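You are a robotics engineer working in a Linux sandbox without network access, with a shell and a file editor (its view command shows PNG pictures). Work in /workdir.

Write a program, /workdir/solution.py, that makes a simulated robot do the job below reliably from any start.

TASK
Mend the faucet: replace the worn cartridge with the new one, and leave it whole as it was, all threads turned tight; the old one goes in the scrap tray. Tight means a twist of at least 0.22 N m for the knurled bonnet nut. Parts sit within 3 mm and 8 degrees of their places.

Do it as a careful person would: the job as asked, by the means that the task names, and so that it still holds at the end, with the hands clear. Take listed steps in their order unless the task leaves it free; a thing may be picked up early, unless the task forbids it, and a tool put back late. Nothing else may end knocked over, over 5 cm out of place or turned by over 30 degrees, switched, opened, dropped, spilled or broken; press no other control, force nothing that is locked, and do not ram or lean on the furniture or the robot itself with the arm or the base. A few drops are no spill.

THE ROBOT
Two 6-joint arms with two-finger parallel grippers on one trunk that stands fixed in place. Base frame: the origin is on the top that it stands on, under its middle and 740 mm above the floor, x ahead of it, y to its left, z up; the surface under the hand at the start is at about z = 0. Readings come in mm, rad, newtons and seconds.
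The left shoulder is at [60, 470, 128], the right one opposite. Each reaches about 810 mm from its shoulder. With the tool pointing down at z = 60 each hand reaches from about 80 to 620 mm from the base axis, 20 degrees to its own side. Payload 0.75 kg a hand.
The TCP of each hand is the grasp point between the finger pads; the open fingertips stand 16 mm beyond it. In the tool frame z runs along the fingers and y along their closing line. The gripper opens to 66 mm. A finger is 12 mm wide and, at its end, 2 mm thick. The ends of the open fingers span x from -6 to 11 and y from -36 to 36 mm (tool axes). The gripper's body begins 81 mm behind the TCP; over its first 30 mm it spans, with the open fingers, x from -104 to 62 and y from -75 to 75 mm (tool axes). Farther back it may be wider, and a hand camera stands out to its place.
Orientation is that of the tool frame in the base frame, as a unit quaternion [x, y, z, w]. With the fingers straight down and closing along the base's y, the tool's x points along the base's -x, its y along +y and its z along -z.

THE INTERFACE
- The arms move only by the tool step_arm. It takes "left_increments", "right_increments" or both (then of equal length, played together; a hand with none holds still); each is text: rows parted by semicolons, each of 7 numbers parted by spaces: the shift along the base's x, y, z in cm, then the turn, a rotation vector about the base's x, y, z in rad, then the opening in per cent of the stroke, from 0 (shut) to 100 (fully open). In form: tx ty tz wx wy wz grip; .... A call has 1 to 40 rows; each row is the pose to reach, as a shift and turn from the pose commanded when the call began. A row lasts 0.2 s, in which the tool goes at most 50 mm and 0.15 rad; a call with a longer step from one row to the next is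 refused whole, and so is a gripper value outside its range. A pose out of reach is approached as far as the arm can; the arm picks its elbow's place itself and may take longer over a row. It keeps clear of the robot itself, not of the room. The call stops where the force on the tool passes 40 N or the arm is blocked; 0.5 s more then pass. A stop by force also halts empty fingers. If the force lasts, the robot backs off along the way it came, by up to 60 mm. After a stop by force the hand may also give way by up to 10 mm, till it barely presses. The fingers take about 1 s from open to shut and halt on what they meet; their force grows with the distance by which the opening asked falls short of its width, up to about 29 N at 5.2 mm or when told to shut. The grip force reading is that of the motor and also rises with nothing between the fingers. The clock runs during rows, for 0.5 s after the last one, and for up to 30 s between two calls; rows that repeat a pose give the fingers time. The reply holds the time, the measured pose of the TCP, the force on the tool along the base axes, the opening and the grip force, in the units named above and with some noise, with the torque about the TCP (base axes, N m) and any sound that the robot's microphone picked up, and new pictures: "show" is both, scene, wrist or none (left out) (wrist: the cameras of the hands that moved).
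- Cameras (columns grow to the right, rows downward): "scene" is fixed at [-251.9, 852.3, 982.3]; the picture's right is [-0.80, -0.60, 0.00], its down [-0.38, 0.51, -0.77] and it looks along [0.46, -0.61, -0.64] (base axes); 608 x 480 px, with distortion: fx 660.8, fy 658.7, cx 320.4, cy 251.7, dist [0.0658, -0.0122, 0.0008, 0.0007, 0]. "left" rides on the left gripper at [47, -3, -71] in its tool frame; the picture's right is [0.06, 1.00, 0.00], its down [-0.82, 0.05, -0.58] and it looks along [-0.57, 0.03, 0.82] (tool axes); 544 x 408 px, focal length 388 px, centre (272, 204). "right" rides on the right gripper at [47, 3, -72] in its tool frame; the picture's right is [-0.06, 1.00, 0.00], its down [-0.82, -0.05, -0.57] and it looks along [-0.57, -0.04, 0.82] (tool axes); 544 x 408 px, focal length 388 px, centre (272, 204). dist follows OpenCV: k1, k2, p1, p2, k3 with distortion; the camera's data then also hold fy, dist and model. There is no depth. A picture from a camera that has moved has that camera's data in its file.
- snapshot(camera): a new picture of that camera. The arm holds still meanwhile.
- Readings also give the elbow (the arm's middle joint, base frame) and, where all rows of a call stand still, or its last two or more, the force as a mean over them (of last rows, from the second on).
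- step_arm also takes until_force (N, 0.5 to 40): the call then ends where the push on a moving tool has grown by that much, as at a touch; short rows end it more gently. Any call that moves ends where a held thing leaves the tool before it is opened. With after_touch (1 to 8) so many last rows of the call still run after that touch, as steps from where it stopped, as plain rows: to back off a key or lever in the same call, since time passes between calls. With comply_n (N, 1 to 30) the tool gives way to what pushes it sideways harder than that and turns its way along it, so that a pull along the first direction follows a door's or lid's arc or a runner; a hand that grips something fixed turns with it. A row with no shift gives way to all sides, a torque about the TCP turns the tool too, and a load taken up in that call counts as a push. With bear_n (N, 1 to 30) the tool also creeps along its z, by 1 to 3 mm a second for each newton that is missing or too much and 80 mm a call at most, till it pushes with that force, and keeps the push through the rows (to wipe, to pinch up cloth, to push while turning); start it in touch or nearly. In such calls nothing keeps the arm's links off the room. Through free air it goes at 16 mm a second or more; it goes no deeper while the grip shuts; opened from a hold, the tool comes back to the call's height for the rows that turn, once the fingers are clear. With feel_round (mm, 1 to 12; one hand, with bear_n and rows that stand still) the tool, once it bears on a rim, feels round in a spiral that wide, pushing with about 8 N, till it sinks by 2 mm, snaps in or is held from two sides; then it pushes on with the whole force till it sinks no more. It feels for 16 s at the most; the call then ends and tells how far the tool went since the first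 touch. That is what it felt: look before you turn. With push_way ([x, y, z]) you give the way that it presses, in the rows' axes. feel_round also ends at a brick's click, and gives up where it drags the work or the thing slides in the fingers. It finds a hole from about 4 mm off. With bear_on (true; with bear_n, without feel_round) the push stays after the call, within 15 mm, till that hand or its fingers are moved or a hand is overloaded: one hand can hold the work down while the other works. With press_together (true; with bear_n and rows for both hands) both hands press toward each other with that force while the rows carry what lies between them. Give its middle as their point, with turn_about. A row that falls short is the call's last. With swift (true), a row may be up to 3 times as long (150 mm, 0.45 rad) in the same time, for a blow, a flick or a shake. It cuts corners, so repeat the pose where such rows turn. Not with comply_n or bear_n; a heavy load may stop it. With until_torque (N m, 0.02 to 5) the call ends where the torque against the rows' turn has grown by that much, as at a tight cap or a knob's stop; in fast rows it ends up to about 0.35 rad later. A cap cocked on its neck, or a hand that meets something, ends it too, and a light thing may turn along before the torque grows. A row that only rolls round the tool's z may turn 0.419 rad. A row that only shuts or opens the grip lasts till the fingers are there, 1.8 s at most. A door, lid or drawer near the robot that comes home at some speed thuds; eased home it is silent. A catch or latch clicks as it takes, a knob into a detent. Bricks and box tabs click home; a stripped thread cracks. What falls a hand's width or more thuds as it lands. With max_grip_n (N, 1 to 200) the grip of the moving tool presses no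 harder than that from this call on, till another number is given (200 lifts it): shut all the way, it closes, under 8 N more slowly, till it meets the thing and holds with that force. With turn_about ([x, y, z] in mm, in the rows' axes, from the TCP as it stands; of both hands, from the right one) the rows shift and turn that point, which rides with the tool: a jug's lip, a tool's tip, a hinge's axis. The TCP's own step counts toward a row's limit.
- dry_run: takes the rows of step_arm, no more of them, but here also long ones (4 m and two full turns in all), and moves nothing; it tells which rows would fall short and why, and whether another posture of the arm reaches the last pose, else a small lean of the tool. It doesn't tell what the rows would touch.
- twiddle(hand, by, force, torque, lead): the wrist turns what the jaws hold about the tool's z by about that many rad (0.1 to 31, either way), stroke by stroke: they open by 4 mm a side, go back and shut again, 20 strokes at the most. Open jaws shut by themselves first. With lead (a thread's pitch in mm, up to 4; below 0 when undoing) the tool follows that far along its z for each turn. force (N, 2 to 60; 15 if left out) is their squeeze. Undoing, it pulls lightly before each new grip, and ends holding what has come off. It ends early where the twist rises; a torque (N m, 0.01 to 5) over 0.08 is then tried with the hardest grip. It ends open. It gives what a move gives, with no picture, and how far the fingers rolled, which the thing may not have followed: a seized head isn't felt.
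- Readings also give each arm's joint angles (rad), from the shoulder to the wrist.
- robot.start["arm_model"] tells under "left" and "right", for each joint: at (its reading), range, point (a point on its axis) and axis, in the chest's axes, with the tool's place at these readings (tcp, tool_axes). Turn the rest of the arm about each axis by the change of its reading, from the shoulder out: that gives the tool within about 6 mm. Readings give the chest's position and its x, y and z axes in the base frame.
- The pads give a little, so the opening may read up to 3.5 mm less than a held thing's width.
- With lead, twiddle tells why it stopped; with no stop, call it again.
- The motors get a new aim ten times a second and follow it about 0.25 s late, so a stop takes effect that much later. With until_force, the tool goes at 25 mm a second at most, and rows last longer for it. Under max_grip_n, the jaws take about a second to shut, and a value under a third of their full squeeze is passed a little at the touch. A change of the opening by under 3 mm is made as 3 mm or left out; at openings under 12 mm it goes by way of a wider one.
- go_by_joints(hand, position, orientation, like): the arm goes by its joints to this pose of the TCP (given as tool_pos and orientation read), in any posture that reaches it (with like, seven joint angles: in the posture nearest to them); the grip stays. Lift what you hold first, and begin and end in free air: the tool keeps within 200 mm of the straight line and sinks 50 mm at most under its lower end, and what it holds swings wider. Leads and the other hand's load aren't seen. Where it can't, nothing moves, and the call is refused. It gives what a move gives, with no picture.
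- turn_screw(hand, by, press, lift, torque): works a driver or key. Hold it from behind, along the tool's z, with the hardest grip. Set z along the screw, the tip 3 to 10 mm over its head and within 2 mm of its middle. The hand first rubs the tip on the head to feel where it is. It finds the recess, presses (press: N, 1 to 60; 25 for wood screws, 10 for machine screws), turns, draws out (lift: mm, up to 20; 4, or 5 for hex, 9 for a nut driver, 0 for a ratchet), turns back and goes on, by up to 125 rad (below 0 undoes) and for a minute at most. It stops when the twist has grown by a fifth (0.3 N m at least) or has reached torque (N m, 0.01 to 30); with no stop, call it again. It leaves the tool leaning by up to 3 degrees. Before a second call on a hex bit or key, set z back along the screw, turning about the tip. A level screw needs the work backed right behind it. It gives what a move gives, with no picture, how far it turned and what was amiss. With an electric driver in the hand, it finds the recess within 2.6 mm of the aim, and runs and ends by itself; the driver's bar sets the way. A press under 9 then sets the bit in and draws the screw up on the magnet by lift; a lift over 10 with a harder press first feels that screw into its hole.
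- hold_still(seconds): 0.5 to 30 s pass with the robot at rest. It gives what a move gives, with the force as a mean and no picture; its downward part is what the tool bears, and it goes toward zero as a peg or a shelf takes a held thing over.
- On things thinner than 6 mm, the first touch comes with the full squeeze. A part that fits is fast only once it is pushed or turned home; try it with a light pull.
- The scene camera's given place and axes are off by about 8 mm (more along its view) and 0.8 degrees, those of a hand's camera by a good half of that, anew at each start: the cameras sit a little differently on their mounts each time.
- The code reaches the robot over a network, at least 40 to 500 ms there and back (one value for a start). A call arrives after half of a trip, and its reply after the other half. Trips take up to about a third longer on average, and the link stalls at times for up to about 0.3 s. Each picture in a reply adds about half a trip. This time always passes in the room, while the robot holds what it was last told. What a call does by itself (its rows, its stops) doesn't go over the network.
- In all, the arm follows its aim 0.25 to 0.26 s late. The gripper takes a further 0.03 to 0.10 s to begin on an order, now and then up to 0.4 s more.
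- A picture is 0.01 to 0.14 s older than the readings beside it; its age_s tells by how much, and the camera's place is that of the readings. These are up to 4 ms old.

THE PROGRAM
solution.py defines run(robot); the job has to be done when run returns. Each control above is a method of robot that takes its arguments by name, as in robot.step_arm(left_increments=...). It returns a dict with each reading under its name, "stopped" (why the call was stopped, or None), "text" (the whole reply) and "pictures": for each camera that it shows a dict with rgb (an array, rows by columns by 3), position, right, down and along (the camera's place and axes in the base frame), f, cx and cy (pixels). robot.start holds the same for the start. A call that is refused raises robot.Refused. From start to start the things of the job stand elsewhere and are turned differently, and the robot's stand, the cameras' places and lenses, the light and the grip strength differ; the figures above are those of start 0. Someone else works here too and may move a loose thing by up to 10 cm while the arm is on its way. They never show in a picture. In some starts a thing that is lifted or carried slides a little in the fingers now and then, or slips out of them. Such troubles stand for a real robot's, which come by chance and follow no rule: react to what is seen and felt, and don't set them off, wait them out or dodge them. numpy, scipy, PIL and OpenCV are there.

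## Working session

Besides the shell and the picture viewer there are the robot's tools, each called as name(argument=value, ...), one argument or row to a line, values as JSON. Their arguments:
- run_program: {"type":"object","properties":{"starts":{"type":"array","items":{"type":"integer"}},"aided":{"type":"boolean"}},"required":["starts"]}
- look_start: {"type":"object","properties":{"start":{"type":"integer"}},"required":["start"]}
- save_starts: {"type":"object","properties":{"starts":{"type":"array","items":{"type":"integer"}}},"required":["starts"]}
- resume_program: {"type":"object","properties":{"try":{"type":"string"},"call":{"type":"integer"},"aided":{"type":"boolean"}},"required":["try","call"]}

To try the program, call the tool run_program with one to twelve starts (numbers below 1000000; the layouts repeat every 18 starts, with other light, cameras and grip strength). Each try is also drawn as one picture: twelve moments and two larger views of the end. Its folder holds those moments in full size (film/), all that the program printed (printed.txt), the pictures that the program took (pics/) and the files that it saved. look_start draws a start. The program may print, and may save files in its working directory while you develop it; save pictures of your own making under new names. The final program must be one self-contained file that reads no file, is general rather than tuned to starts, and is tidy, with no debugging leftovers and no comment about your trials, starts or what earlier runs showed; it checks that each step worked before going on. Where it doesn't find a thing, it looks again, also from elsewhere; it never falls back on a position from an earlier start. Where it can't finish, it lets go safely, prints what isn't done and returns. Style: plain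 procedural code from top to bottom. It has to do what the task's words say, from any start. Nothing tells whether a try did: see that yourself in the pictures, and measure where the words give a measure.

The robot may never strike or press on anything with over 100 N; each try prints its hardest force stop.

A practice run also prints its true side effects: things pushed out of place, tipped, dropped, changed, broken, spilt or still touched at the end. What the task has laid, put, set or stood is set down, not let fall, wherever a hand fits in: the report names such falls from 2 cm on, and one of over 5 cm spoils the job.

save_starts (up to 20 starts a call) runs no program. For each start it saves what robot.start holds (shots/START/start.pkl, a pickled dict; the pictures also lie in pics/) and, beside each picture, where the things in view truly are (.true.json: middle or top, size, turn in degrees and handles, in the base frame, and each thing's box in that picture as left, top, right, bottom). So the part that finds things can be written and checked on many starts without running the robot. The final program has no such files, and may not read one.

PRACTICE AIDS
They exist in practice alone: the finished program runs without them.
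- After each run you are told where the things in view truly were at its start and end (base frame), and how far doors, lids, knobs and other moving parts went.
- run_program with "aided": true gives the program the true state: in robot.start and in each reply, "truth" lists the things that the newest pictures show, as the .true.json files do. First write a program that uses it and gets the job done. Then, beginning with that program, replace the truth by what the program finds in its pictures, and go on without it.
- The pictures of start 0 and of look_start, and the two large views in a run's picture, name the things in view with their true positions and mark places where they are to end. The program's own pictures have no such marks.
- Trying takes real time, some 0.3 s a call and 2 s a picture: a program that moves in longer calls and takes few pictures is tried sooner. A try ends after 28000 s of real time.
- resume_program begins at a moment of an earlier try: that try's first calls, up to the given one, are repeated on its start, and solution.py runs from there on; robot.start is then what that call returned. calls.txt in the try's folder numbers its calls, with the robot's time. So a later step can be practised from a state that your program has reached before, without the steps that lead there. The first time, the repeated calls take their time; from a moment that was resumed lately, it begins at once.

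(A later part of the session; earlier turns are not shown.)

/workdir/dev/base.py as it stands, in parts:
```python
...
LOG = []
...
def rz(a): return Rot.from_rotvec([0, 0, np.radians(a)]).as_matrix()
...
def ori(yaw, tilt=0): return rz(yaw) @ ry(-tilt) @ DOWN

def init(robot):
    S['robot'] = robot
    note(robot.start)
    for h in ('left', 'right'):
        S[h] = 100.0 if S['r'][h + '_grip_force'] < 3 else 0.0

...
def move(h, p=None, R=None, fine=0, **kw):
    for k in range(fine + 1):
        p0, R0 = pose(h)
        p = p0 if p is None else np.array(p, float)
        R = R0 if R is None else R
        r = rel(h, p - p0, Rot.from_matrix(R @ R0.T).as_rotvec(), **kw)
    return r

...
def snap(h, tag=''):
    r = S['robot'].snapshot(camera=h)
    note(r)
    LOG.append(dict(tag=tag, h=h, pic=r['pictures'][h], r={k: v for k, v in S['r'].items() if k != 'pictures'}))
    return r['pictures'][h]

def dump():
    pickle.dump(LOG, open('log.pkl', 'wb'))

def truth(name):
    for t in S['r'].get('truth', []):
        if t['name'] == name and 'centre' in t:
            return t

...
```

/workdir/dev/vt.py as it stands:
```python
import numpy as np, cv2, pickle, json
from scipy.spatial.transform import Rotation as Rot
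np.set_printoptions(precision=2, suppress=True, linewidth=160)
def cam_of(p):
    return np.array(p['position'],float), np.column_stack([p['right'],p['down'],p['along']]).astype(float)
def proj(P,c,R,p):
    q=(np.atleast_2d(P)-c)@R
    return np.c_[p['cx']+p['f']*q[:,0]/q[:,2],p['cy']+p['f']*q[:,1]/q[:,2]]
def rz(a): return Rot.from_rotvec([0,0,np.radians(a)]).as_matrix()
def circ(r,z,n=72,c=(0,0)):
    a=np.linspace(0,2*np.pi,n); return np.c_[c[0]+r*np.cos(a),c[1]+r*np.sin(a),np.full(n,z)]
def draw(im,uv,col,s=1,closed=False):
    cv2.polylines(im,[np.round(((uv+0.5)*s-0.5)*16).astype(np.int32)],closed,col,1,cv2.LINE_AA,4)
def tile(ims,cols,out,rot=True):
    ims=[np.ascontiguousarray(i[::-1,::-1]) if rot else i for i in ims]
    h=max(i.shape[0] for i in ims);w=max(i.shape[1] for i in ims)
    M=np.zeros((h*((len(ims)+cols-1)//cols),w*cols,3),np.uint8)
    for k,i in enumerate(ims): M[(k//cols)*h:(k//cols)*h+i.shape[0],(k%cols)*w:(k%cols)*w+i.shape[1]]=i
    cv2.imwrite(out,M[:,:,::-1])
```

View /workdir/pics/v.png

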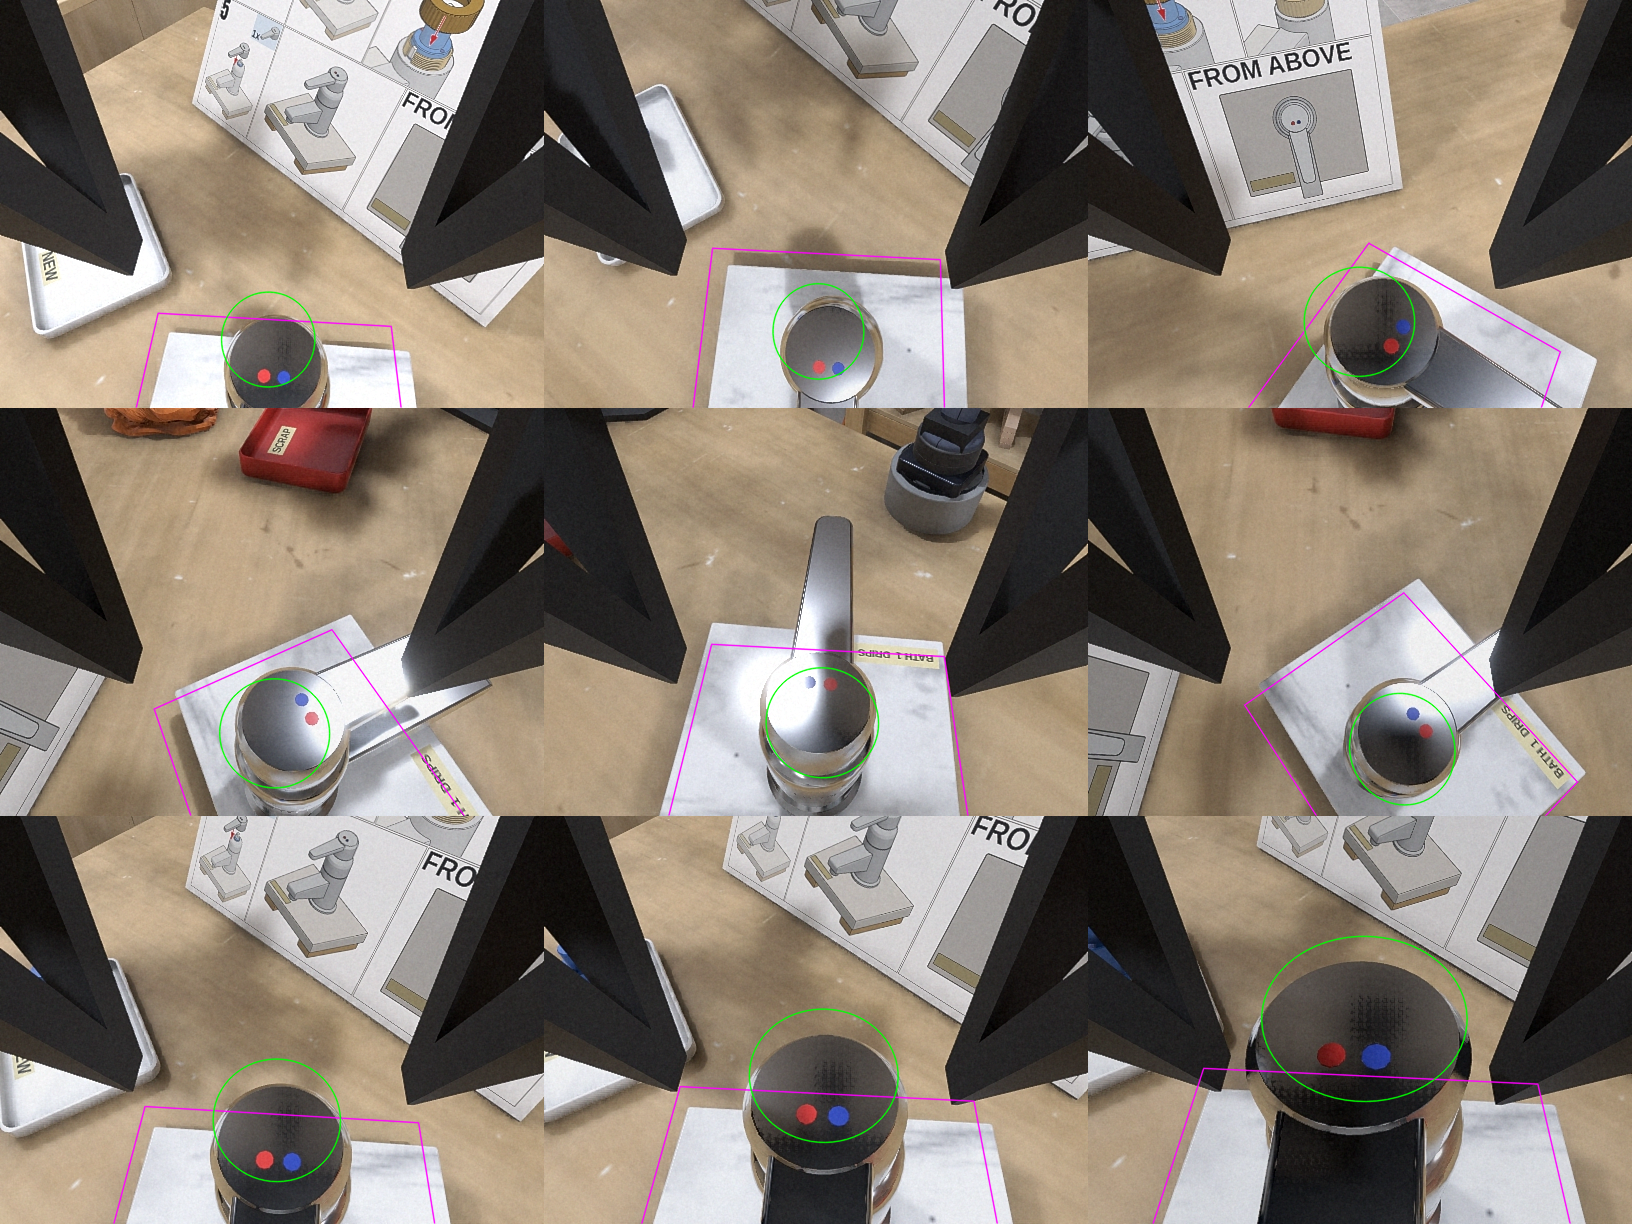

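```bash
cd /workdir; cat > dev/e4.py <<'EOF'
SH = {'left': np.array([60, 470, 128.]), 'right': np.array([60, -470, 128.])}
def run(robot):
    init(robot)
    c = np.array(truth('chrome dome cap')['centre']); x, y = c[:2]
    LOG.append(dict(tag='truth', truth=robot.start['truth'], model=robot.start['arm_model']))
    move('right', [200, -330, 290])
    for h in ('left', 'right'):
        u = c[:2] - SH[h][:2]; az = np.degrees(np.arctan2(u[1], u[0])); r = np.linalg.norm(u)
        # yaw offset, back, z, tilt
        for dy, back, z, tl in ((0, 130, 260, 0), (0, 90, 230, 0), (0, 50, 200, 0), (0, 50, 200, 0), (50, 60, 200, 0), (100, 40, 200, 0), (-50, 60, 200, 0), (-100, 40, 200, 0), (0, 70, 200, 20), (0, 70, 170, 35), (0, 100, 260, -20), (0, 50, 200, 0)):
            off = rz(az + dy) @ [-back, 0, 0]
            p = np.array([x + off[0], y + off[1], z]); R = ori(az + dy, tl)
            if np.linalg.norm(p - 200 * R[:, 2] - SH[h]) > 598: continue
            move(h, p, R, quiet=True, hold=1)
            snap(h, 'f')
        if h == 'left':
            move(h, [200, 330, 290], ori(0))
    dump()
EOF
cat dev/base.py dev/e4.py > solution.py
```

```text
(no output)
```

run_program(
  starts=[12,10,13],
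  aided=true,
)

```text
start 12: the program ran to its end; ended at 79 s after 50 calls; force stops 0; side effects: none; picture: runs/007_start12/film.png
truly, at the start (base frame, mm): faucet middle [207.0, 32.0, 59.0], turned -113.0 degrees; new cartridge middle [288.0, 355.0, 37.0], turned 48.0 degrees; chrome dome cap middle [239.0, 18.0, 121.0], turned -113.0 degrees; chrome lever handle middle [205.0, 33.0, 150.0], turned -113.0 degrees; scrap tray top [234.0, -245.0, 4.0], turned -85.0 degrees; faucet leaflet middle [509.0, 223.0, 133.0], turned -85.0 degrees; white parts tray middle [257.0, 336.0, 8.0], turned -58.0 degrees; scrap tray middle [234.0, -245.0, 15.0], turned -85.0 degrees
truly, at the end (base frame, mm): faucet middle [207.0, 32.0, 59.0], turned -113.0 degrees; new cartridge middle [288.0, 355.0, 37.0], turned 48.0 degrees; chrome dome cap middle [239.0, 18.0, 121.0], turned -113.0 degrees; chrome lever handle middle [205.0, 33.0, 150.0], turned -113.0 degrees; scrap tray top [234.0, -245.0, 4.0], turned -85.0 degrees; scrap tray middle [234.0, -245.0, 15.0], turned -85.0 degrees; white parts tray middle [257.0, 336.0, 8.0], turned -58.0 degrees; faucet leaflet middle [509.0, 223.0, 133.0], turned -85.0 degrees
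r t=2.7 p=[ 200.  -328.9  297.7] yaw=0.5 z=[ 0.  -0.2] F=[1.2, 1.9, 3.4] T=[0.07, -0.04, -0.04] w=66.1 g=0.0 
l t=42.2 p=[203.4 330.2 299.4] yaw=-0.3 z=[1.5 0.3] F=[2.9, -2.4, 3.1] T=[-0.05, -0.06, -0.04] w=66.1 g=0.1

start 10: the program ran to its end; ended at 83 s after 50 calls; force stops 0; side effects: none; picture: runs/007_start10/film.png
truly, at the start (base frame, mm): faucet middle [191.0, 55.0, 59.0], turned -155.0 degrees; new cartridge middle [246.0, 332.0, 37.0], turned 6.0 degrees; chrome dome cap middle [206.0, 23.0, 121.0], turned -155.0 degrees; chrome lever handle middle [190.0, 57.0, 150.0], turned -155.0 degrees; scrap tray top [308.0, -260.0, 4.0], turned -84.0 degrees; scrap tray middle [308.0, -260.0, 15.0], turned -84.0 degrees; white parts tray middle [252.0, 358.0, 8.0], turned -75.0 degrees; faucet leaflet middle [535.0, 339.0, 133.0], turned -90.0 degrees; orange crew t-shirt middle [507.0, -368.0, 44.0], its own corners (two of the hem, then the upper outer ends) [[413.0, -375.0, 3.0], [517.0, -349.0, 2.0], [426.0, -496.0, 12.0], [438.0, -308.0, 1.0]], the middle of its top edge [617.0, -399.0, 5.0], 12% lying open
truly, at the end (base frame, mm): faucet middle [191.0, 55.0, 59.0], turned -155.0 degrees; new cartridge middle [246.0, 332.0, 37.0], turned 6.0 degrees; chrome dome cap middle [206.0, 23.0, 121.0], turned -155.0 degrees; chrome lever handle middle [190.0, 57.0, 150.0], turned -155.0 degrees; scrap tray top [308.0, -260.0, 4.0], turned -84.0 degrees; white parts tray middle [252.0, 358.0, 8.0], turned -75.0 degrees; scrap tray middle [308.0, -260.0, 15.0], turned -84.0 degrees; faucet leaflet middle [535.0, 339.0, 133.0], turned -90.0 degrees
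r t=2.6 p=[ 198.5 -328.2  296.9] yaw=0.5 z=[-0.1 -0.2] F=[1.6, 3.3, 1.6] T=[0.08, -0.06, -0.05] w=66.0 g=0.0 
l t=44.3 p=[201.9 327.3 299.5] yaw=-0.7 z=[1.5 0.2] F=[1.5, -1.6, 2.8] T=[-0.07, 0.0, -0.08] w=66.0 g=0.0

start 13: the program ran to its end; ended at 60 s after 44 calls; force stops 0; side effects: none; picture: runs/007_start13/film.png
truly, at the start (base frame, mm): faucet middle [227.0, 40.0, 59.0], turned -82.0 degrees; new cartridge middle [305.0, 347.0, 37.0], turned -107.0 degrees; chrome dome cap middle [262.0, 45.0, 121.0], turned -82.0 degrees; chrome lever handle middle [224.0, 39.0, 150.0], turned -82.0 degrees; scrap tray top [291.0, -314.0, 4.0], turned -61.0 degrees; faucet leaflet middle [558.0, 208.0, 133.0], turned -83.0 degrees; white parts tray middle [334.0, 346.0, 8.0], turned -86.0 degrees; scrap tray middle [291.0, -314.0, 15.0], turned -61.0 degrees
truly, at the end (base frame, mm): faucet middle [227.0, 40.0, 59.0], turned -82.0 degrees; new cartridge middle [305.0, 347.0, 37.0], turned -107.0 degrees; chrome dome cap middle [262.0, 45.0, 121.0], turned -82.0 degrees; chrome lever handle middle [224.0, 39.0, 150.0], turned -82.0 degrees; scrap tray top [291.0, -314.0, 4.0], turned -61.0 degrees; white parts tray middle [334.0, 346.0, 8.0], turned -86.0 degrees; scrap tray middle [291.0, -314.0, 15.0], turned -61.0 degrees; faucet leaflet middle [558.0, 208.0, 133.0], turned -83.0 degrees
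r t=2.6 p=[ 201.9 -324.8  298.4] yaw=0.5 z=[-0.3 -0.3] F=[1.7, 2.4, 2.7] T=[0.01, -0.07, -0.12] w=66.0 g=0.2 
l t=38.1 p=[201.  330.5 296.4] yaw=-0.6 z=[1.7 0.3] F=[1.8, -2.3, 3.1] T=[-0.05, 0.01, -0.06] w=66.0 g=0.0
```

```bash
cd /workdir/dev; cat > t2.py <<'EOF'
from vt import *
L=pickle.load(open('../runs/007_start12/log.pkl','rb'))[1:]
print(len(L))
tile([cv2.resize(e['pic']['rgb'],None,fx=0.75,fy=0.75,interpolation=cv2.INTER_AREA) for e in L[:12]+L[12:16]],4,'../pics/v.png')
EOF
python3 t2.py
```

```text
24
```

View /workdir/pics/v.png

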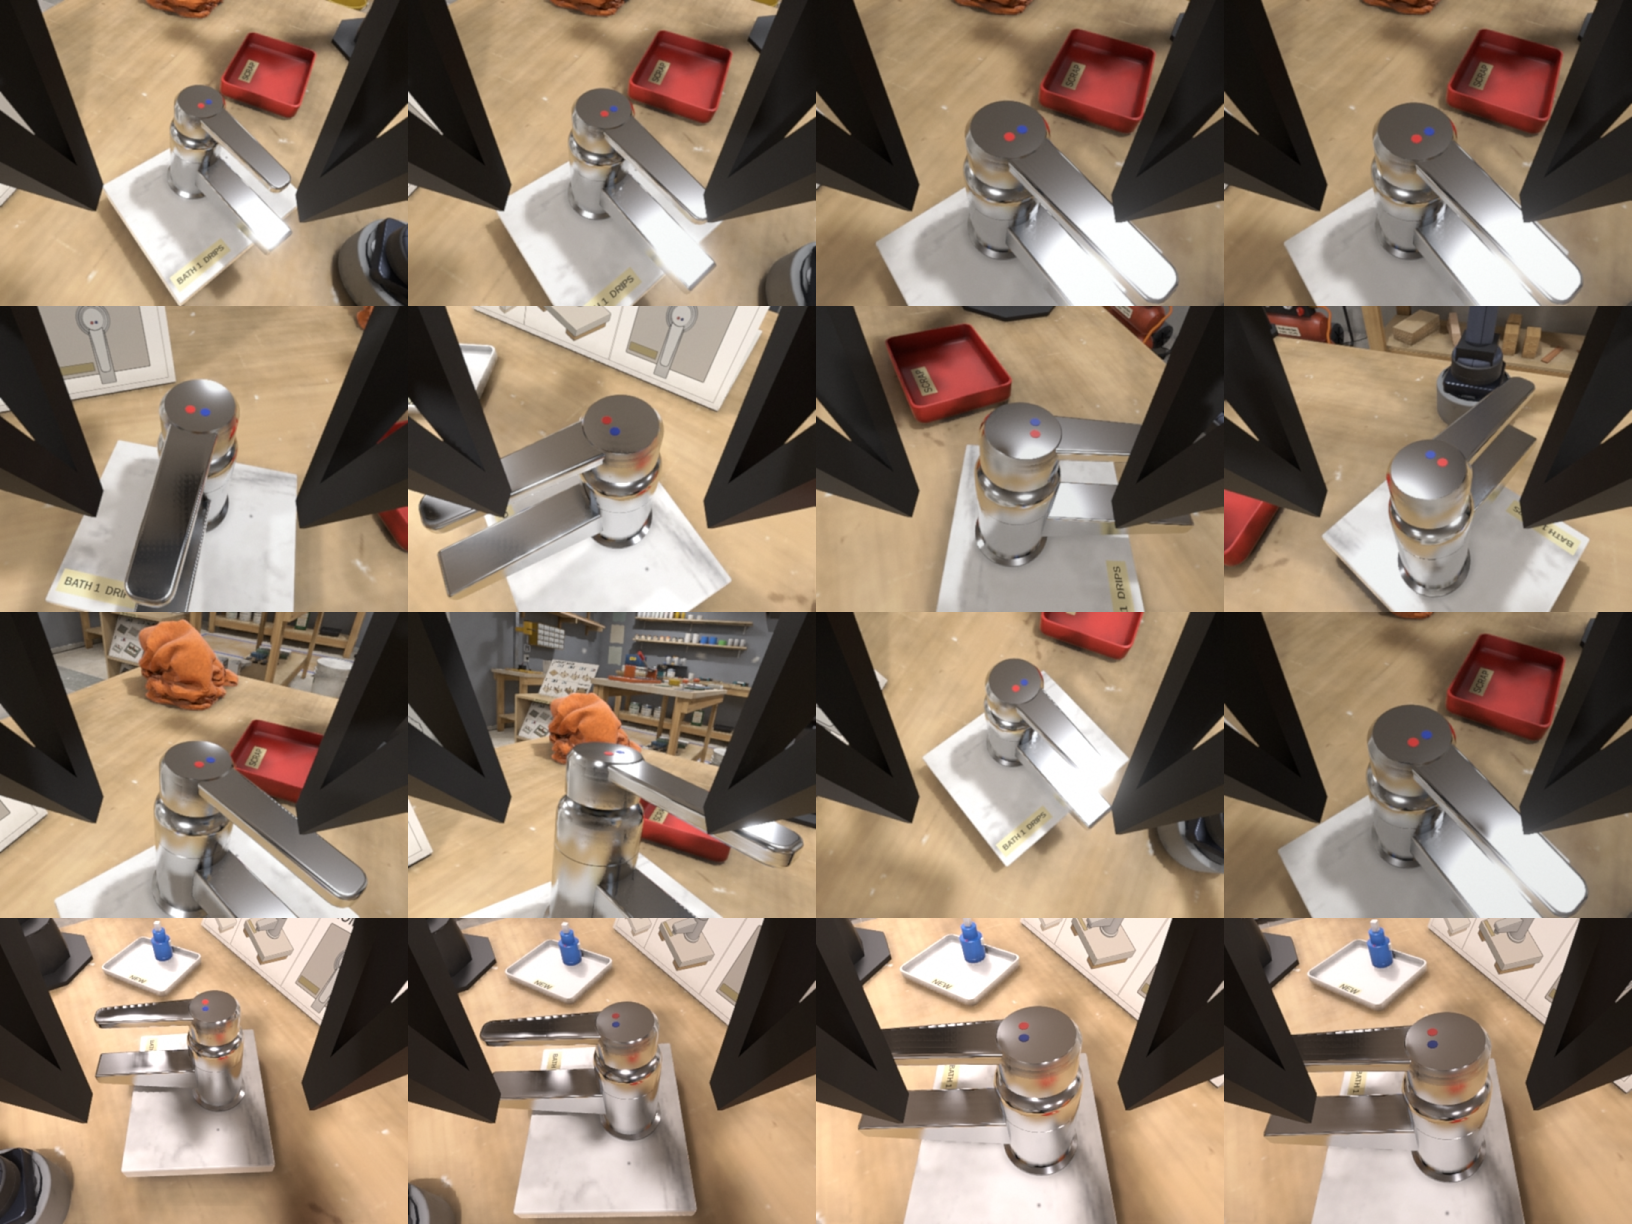

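```bash
cd /workdir/dev; cat > t3.py <<'EOF'
from vt import *
from scipy.optimize import least_squares
from scipy.ndimage import map_coordinates, gaussian_filter1d
import sys
def blobs(score,thr,amin=6):
    n,lab,st,cen=cv2.connectedComponentsWithStats((score>thr).astype(np.uint8))
    out=[]
    for i in range(1,n):
        if st[i,4]<amin or st[i,4]>2000: continue
        x,y,w,h=st[i,:4]; x0,y0=max(x-3,0),max(y-3,0)
        s=score[y0:y+h+3,x0:x+w+3]; m=cv2.dilate((lab[y0:y+h+3,x0:x+w+3]==i).astype(np.uint8),np.ones((5,5),np.uint8))>0
        top=np.percentile(s[m],90); bg=np.median(s[~m]) if (~m).any() else 0
        wgt=np.clip((s-bg)/(top-bg+1e-6)*2-0.5,0,1)*m
        yy,xx=np.mgrid[:s.shape[0],:s.shape[1]]
        out.append(((wgt*xx).sum()/wgt.sum()+x0,(wgt*yy).sum()/wgt.sum()+y0,wgt.sum()))
    return np.array(out).reshape(-1,3)
def dots(p,guess):
    im=cv2.GaussianBlur(p['rgb'].astype(np.float32),(0,0),0.8); R,G,B=im[...,0],im[...,1],im[...,2]
    r=blobs(R-G-np.abs(G-B),35); b=blobs(B-(R+G)/2,18)
    best=None
    d=guess[1]-guess[0]
    for a in r:
        for c in b:
            cost=np.linalg.norm(a[:2]-guess[0])/10+np.linalg.norm(c[:2]-a[:2]-d)
            if best is None or cost<best[0]: best=(cost,a,c)
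    return best
def hits(p,uv,n,reach):
    s=np.arange(-reach-5,reach+5.01,0.5)
    X=uv[:,None,0]+n[:,None,0]*s;Y=uv[:,None,1]+n[:,None,1]*s
    prof=cv2.remap(p['sm'],X.astype(np.float32),Y.astype(np.float32),cv2.INTER_LINEAR,borderMode=cv2.BORDER_REPLICATE)
    g=np.linalg.norm(gaussian_filter1d(prof,1.5,axis=1,order=1),axis=2)
    w=np.log(prof[...,0]+8)-np.log(prof[...,2]+8)
    step=np.roll(w,-7,1)-np.roll(w,7,1)
    lum=prof.mean(2)
    ok=(step>0.15)&(np.roll(lum,7,1)>90)&(np.roll(lum,-7,1)>50)&(np.abs(s)<=reach)&(X>2)&(X<541)&(Y>2)&(Y<405)
    pk=(g>=np.roll(g,1,1))&(g>np.roll(g,-1,1))
    sc=np.where(ok&pk,g*np.minimum(step,0.35),0)
    k=sc.argmax(1); i=np.arange(len(k)); k=np.clip(k,1,len(s)-2)
    den=g[i,k-1]-2*g[i,k]+g[i,k+1]
    off=s[k]+0.25*(g[i,k-1]-g[i,k+1])/np.where(den<0,den,-1)
    return off,sc[i,k]>0.3
# geometry params: halfwidth, back, front, ztop, thick, dotx, doty, dotz
G0=np.array([90,50,-100,36,14,4,-6,163.2])
def slab(G,cam):
    hw,b,f,zt,th=G[:5]
    C=np.array([[-hw,b],[hw,b],[hw,f],[-hw,f]]);P=[];T=[];N=[]
    for k in range(4):
        a,c=C[k],C[(k+1)%4]; t=(c-a)/np.linalg.norm(c-a); n=np.array([-t[1],t[0]])
        u=np.linspace(0.04,0.96,40)[:,None]
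        z=zt-th if cam[k] else zt
        P.append(np.c_[a+(c-a)*u,np.full(40,z)]);T.append(np.tile([*t,0],(40,1)));N.append(np.tile([*n,0],(40,1)))
    return np.vstack(P),np.vstack(T),np.vstack(N)
def dotpts(G): return np.array([[-G[5],G[6],G[7]],[G[5],G[6],G[7]]])
def sides(c): return [c[1]>50,c[0]>90,c[1]<-100,c[0]<-90]
def campose(v,x): return v['c']+x[:3], Rot.from_rotvec(np.radians(x[3:])).as_matrix()@v['R']
def resid(v,x,G):
    c,R=campose(v,x);p=v['p']
    out=[((proj(dotpts(G),c,R,p)-v['dots']).ravel())*3]
    if 'hit' in v:
        P=slab(G,v['sides'])[0][v['ok']]
        out.append(((proj(P,c,R,p)-v['hit'])*v['n']).sum(1))
    return np.concatenate(out)
def measure(v,G,reach):
    c,R=campose(v,v['x']);p=v['p'];v['sides']=sides(c)
    P,T,N=slab(G,v['sides']);uv=proj(P,c,R,p);t=proj(P+T,c,R,p)-uv;t/=np.linalg.norm(t,axis=1)[:,None]
    n=np.c_[-t[:,1],t[:,0]]; n*=np.sign(((proj(P+N,c,R,p)-uv)*n).sum(1))[:,None]
    off,ok=hits(p,uv,n,reach)
    v['ok']=ok;v['hit']=(uv+n*off[:,None])[ok];v['n']=n[ok]
def load(run):
    L=pickle.load(open(f'../runs/{run}/log.pkl','rb'));T={t['name']:t for t in L[0]['truth'] if 'centre' in t}
    o=np.array([*T['chrome dome cap']['centre'][:2],0]);F=rz(T['faucet']['yaw']);V=[]
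    for e in L[1:]:
        p=e['pic'];p['sm']=cv2.GaussianBlur(p['rgb'].astype(np.float32),(0,0),0.7);c,R=cam_of(p);R=Rot.from_matrix(R).as_matrix()
        v=dict(p=p,c=F.T@(c-o),R=F.T@R,e=e,F=F,o=o,x=np.zeros(6),model=L[0]['model'])
        b=dots(p,proj(dotpts(G0),v['c'],v['R'],p))
        if b is None or b[0]>12: print('no dots',b);continue
        v['dots']=np.array([b[1][:2],b[2][:2]]);v['area']=(b[1][2],b[2][2]);V.append(v)
    return V
def fitone(v,G,reaches):
    for reach in reaches:
        if reach: measure(v,G,reach)
        v['x']=least_squares(lambda x:np.r_[resid(v,x,G),x/np.array([6,6,6,4,4,4])],v['x'],loss='cauchy',f_scale=max(reach/4,0.5) if reach else 100).x
if __name__=='__main__':
    V=sum([load(r) for r in ('007_start12','007_start10','007_start13')],[])
    G=G0.copy()
    for v in V: fitone(v,G,(0,25,12,6))
    from scipy.sparse import lil_matrix
    free=[1,2,3,4,5,6]
    for it in range(3):
        def f(z):
            g=G.copy();g[free]=z[:len(free)]
            return np.concatenate([np.r_[resid(v,z[len(free)+6*i:len(free)+6*i+6],g),z[len(free)+6*i:len(free)+6*i+6]/30] for i,v in enumerate(V)])
        n=[len(resid(v,v['x'],G))+6 for v in V];sp=lil_matrix((sum(n),len(free)+6*len(V)));k=0
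        for i,m in enumerate(n): sp[k:k+m,:len(free)]=1;sp[k:k+m,len(free)+6*i:len(free)+6*i+6]=1;k+=m
        s=least_squares(f,np.r_[G[free],np.concatenate([v['x'] for v in V])],jac_sparsity=sp,loss='soft_l1',f_scale=0.5,x_scale='jac',max_nfev=60)
        G[free]=s.x[:len(free)]
        for i,v in enumerate(V): v['x']=s.x[len(free)+6*i:len(free)+6*i+6];fitone(v,G,(5,3))
        print(G,np.median(np.abs(s.fun)))
    for v in V:
        r=resid(v,v['x'],G);print(v['e']['h'][0],v['F']@v['x'][:3],v['F']@v['x'][3:],v['ok'].reshape(4,40).sum(1),np.median(np.abs(r[4:])).round(2),r[:4]/3)
    pickle.dump((V,G),open('cal.pkl','wb'))
EOF
time python3 t3.py
```

```text
[ 90.    50.01 -98.56  36.76   5.19   3.97  -5.74 163.2 ] 0.21203865547379303
[ 90.    50.19 -98.57  36.91   3.84   3.97  -5.49 163.2 ] 0.1817362134456304
[ 90.    50.33 -98.52  36.86   3.47   3.97  -5.38 163.2 ] 0.18531097891256415
l [-23.79 -34.04   2.3 ] [ 2.52 -0.16  3.26] [21 33 26 40] 0.41 [19.87 -0.05 19.12  1.26]
l [ -0.16 -21.52   1.19] [1.   4.18 3.1 ] [ 4 32 14 27] 0.18 [ 0.77 -1.09 -0.07  0.04]
l [-6.07 -7.12  1.16] [-2.09  2.98  3.83] [18 30  0 15] 0.26 [ 0.15 -0.12 -0.24  0.06]
l [-5.82 -4.51  2.83] [-2.46  3.18  3.24] [19 32  0 15] 0.16 [-0.02 -0.02  0.02  0.04]
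l [-0.75 -5.17  5.57] [-2.41  3.52  3.23] [23 25  5 29] 0.11 [ 0.06  0.   -0.03  0.01]
l [19.48  8.88  1.81] [-6.12  7.09  5.02] [ 9 10  9 21] 0.72 [ 0.12 -0.02 -0.11 -3.27]
l [-4.58  4.87 -5.43] [-5.88  3.97  2.6 ] [33 14 15  0] 0.15 [-0.17  0.04  0.19 -0.72]
l [-6.62  2.99  0.41] [-2.81  2.25  2.19] [16 22 11 19] 0.31 [-0.08  0.01  0.17 -0.01]
l [ 1.28  1.01 -2.37] [-5.76  5.44  0.96] [21 34  0  0] 0.07 [-0.13  0.3   0.39 -0.13]
l [-8.17 -0.84  6.93] [-2.69  3.67  4.1 ] [17 26  0  0] 0.05 [-0.17  0.    0.16  0.02]
l [-4.2  -3.63 -0.22] [-2.34  2.5   2.41] [22 40 24 40] 0.16 [-0.08 -0.01 -0.12  0.05]
l [-5.96 -6.68  1.34] [-2.11  2.99  3.87] [17 28  0 15] 0.2 [ 0.14 -0.1  -0.31  0.05]
r [-1.9  10.7  -7.13] [2.39 3.35 0.15] [40 32 32 22] 0.19 [ 0.04 -3.27 -0.08 -3.79]
r [-3.73  4.96 -9.77] [3.23 3.03 0.09] [40 40 31 21] 0.2 [-0.02 -0.18  0.05 -0.45]
r [ -5.43  -1.71 -12.49] [5.62 2.13 0.34] [33  0 24 18] 0.35 [-0.11 -0.39  0.1   0.04]
r [ -5.39  -2.92 -13.77] [6.28 1.85 0.63] [32  0 21 17] 0.29 [-0.14 -0.75  0.13  0.02]
r [ -5.01   4.27 -10.03] [3.54 2.45 0.81] [21 24 18 22] 0.4 [-0.18  0.02  0.09  0.  ]
r [-7.22  1.74 -8.08] [3.59 2.13 0.84] [ 6 40 17 34] 0.14 [ 0.06  0.05 -0.07  0.03]
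r [ 15.75   8.24 -11.69] [-0.3   7.04 -0.35] [17 25  4 21] 0.46 [ 2.89  0.02  0.01 -3.24]
r [-5.81 -3.96 -2.56] [3.36 3.31 0.88] [23 39  0 29] 0.09 [-0.06  0.1   0.07 -0.07]
r [-3.42  8.1  -5.21] [ 3.01  2.83 -0.86] [27  0 14 18] 0.13 [ 0.01  0.24  0.   -0.1 ]
r [-1.83 13.47  4.86] [ 0.25  3.47 -2.47] [18  0  4  6] 0.2 [ 0.18  0.69 -0.31 -0.05]
r [ -3.36  -2.41 -11.56] [3.57 2.98 0.81] [40 40 27  3] 0.09 [ 0.01 -0.04  0.02 -0.  ]
r [ -4.94   0.81 -11.08] [ 4.54  2.53 -0.02] [34  0 24 18] 0.31 [-0.13 -0.19  0.14  0.03]
l [-7.19 -2.29  7.07] [-0.82 -1.12  0.93] [26 36 23 40] 0.15 [-0.06  0.13  0.13  0.12]
l [-7.63 -2.33  6.44] [-0.87 -1.11  0.87] [24 29 15 40] 0.1 [-0.04  0.09  0.08  0.03]
l [-7.55 -2.38  5.86] [-0.91 -1.08  0.77] [24 21  0 24] 0.07 [-0.08 -0.02  0.09  0.02]
l [-7.41 -2.39  5.76] [-0.91 -1.08  0.76] [25 21  0 23] 0.07 [-0.09 -0.01  0.09  0.01]
l [-5.98 -4.75  4.35] [-1.42 -0.64  0.53] [20 15  6  0] 0.08 [ 0.09  0.14 -0.07 -0.1 ]
l [-13.87 -11.51  -1.83] [ 0.54 -5.33  1.19] [32  0 20 11] 0.29 [-0.12 -1.2   0.16  0.01]
l [-6.61 -2.27  6.08] [-0.31 -1.71  1.01] [22  0  7 14] 0.06 [-0.07 -0.07  0.05  0.11]
l [-4.06 -1.58  6.52] [-0.55 -1.64  0.89] [32  6 21  0] 0.08 [-0.02 -0.08  0.02  0.12]
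l [-7.91 -0.24  6.09] [-0.95 -0.72  0.44] [25 22  0 18] 0.08 [-0.08  0.    0.07  0.01]
l [-7.72  1.92  5.93] [-0.92 -0.25 -0.08] [23 12  0 10] 0.09 [-1.2   0.    0.05  0.01]
l [-8.08 -3.7   3.51] [-1.33 -1.79  0.86] [25 24 28 40] 0.42 [-0.07 -0.1   0.05 -0.05]
l [-7.51 -2.5   5.58] [-0.88 -1.08  0.72] [23 20  0 22] 0.06 [-0.04  0.01  0.04 -0.02]
r [ 3.28 -1.61  6.35] [ 0.42 -0.    1.56] [35 26 18 26] 0.13 [4.01 0.03 4.12 0.02]
r [-2.24 -0.88  7.06] [ 0.19 -0.76  1.4 ] [36 32 15 24] 0.21 [ 0.08  0.05  0.13 -0.  ]
r [-0.41 -1.26  5.32] [ 0.47 -0.53  2.05] [24 28 11 15] 0.49 [-0.11 -0.02 -0.02  0.01]
r [-0.58 -1.04  5.15] [ 0.42 -0.54  2.05] [26 28 10 15] 0.44 [ 0.02  0.03 -0.18 -0.04]
r [ 3.02 -2.15  6.25] [ 0.77 -0.62  1.37] [40 32 20 20] 0.1 [ 0.1   2.88 -0.22  2.84]
r [1.91 3.2  6.46] [ 0.62 -0.85  1.12] [25 14 18 20] 0.16 [ 0.03 -0.    0.02  0.02]
r [-6.51 -0.02  3.18] [ 0.93 -1.29  1.32] [20  0 22 17] 0.29 [-0.05 -0.14  0.05  0.03]
r [-5.85  4.04  5.94] [ 0.49 -0.1   0.96] [11 16  1 21] 0.13 [ 0.04 -0.01 -0.03 -0.  ]
r [-2.72 -2.46  6.18] [-0.03 -1.1   1.11] [19 14 23 22] 0.16 [ 0.13  0.03 -0.09 -0.  ]
r [-2.76 -6.02  4.89] [ 0.03 -1.34  1.22] [ 7  0 26 23] 0.17 [ 0.56 -0.07 -0.11  0.14]
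r [-1.95  0.64  7.5 ] [ 0.44 -0.29  1.28] [32 38 23 34] 0.1 [ 0.07 -0.01 -0.08  0.04]
r [-1.16 -2.11  5.08] [ 0.86 -0.35  1.52] [24 28  9 14] 0.11 [ 0.01  0.03 -0.07 -0.04]
l [ 10.58 -12.52  -7.33] [ 0.68 -0.   -2.31] [34 28 32 40] 0.15 [ 0.07 -4.93 -0.02 -4.45]
l [  6.5   -5.08 -10.72] [-0.64 -0.76 -2.24] [31 27 28 25] 0.22 [ 0.07 -0.14  0.05 -0.02]
l [  7.22   5.24 -17.87] [-5.79 -1.55 -4.04] [26 22 10  0] 0.17 [-0.05  0.03  0.87 -1.36]
l [ 4.96 -9.51 -7.04] [ 1.85 -0.41 -1.39] [27  4 10  0] 0.2 [ 0.16 -0.08 -0.17  0.54]
l [ 3.93  1.5  -8.71] [-0.58 -0.34 -2.17] [20 40  3 24] 0.13 [-0.   -0.   -0.    0.07]
l [-2.01  4.44 -8.7 ] [-0.84 -0.42 -2.25] [20 19  3 35] 0.15 [-0.07  0.01  0.07  0.04]
l [ 2.14 -8.74 -9.72] [-0.42 -0.76 -2.33] [32 20 16 23] 0.2 [ 0.09 -0.02  0.03  0.05]
l [-4.06 -8.83 -7.22] [-0.62 -1.39 -2.11] [25 40 18 38] 0.1 [ 0.1   0.04 -0.09  0.02]
l [ 8.24 -8.89 -6.97] [ 0.15 -1.18 -2.3 ] [17 23  8  0] 0.09 [ 0.01 -0.1  -0.    0.16]
l [ 3.16 -0.51 -0.57] [ 0.35 -2.18 -1.97] [ 9 15  0  0] 0.15 [-0.05  0.21  0.93 -0.22]
l [ 13.49 -15.84 -17.03] [ 1.88  2.   -2.25] [ 8 26 23 40] 0.37 [ 0.08 -1.33 -0.26  0.09]
l [ 4.81 -8.59 -8.16] [ 1.49 -0.48 -1.45] [25  4  9  0] 0.2 [ 0.2  -0.07 -0.25  0.63]
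r [-7.77 -2.73  1.48] [ 2.11 -1.56 -2.28] [25 36 23 25] 0.41 [0.17 0.12 0.36 0.59]
r [-26.99 -31.48   0.49] [ 7.95 -5.33 -3.11] [ 6 23 18 22] 0.2 [ 0.01 -2.35  1.04  0.01]
r [-8.49  5.81  5.46] [-0.19 -1.57 -2.64] [21  7  6  0] 0.08 [ 0.13  0.06 -0.1  -0.03]
r [-8.77  5.42  5.57] [-0.09 -1.6  -2.71] [22  7  6  0] 0.07 [ 0.16  0.03 -0.12 -0.02]
r [-5.06  2.08  6.82] [-0.28 -2.15 -2.4 ] [34  9 22  8] 0.15 [-0.03  0.03 -0.03  0.05]
r [-9.07  9.17  5.29] [ 0.79 -1.45 -2.62] [22 29  0 23] 0.07 [-0.07 -0.04  0.07  0.03]
r [-6.93  4.12  5.29] [ 0.   -0.47 -1.87] [19  0  5 31] 0.23 [-0.18  0.11  0.11 -0.01]
r [-37.5  -26.35  -6.9 ] [ 5.41 -4.24 -5.43] [13  0  0 28] 0.47 [-0.77 -0.02  0.07  2.14]
r [-8.43  5.61  5.57] [-0.18 -1.55 -2.69] [22  8  5  0] 0.07 [ 0.08  0.14 -0.06 -0.1 ]
real	0m41.304s
user	0m40.146s
sys	0m0.908s
```

```bash
cd /workdir/dev; cat > t4.py <<'EOF'
from t3 import *
V,G=pickle.load(open('cal.pkl','rb'))
ims=[]
for k in (13,22,36,46):
    v=V[k];p=v['p'];c,R=campose(v,v['x']);s=1.6
    im=cv2.resize(p['rgb'],None,fx=s,fy=s,interpolation=cv2.INTER_CUBIC)
    hw,b,f,zt,th=G[:5]
    for q in proj(np.array([[-hw,b,zt],[hw,b,zt],[hw,f,zt],[-hw,f,zt]]),c,R,p): cv2.circle(im,tuple(int(x) for x in (q+.5)*s),4,(255,0,255),1)
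    for q in v['hit']: im[int((q[1]+.5)*s),int((q[0]+.5)*s)]=(0,255,0)
    ims.append(im)
tile(ims,2,'../pics/v.png')
EOF
python3 t4.py
```

```text
(no output)
```

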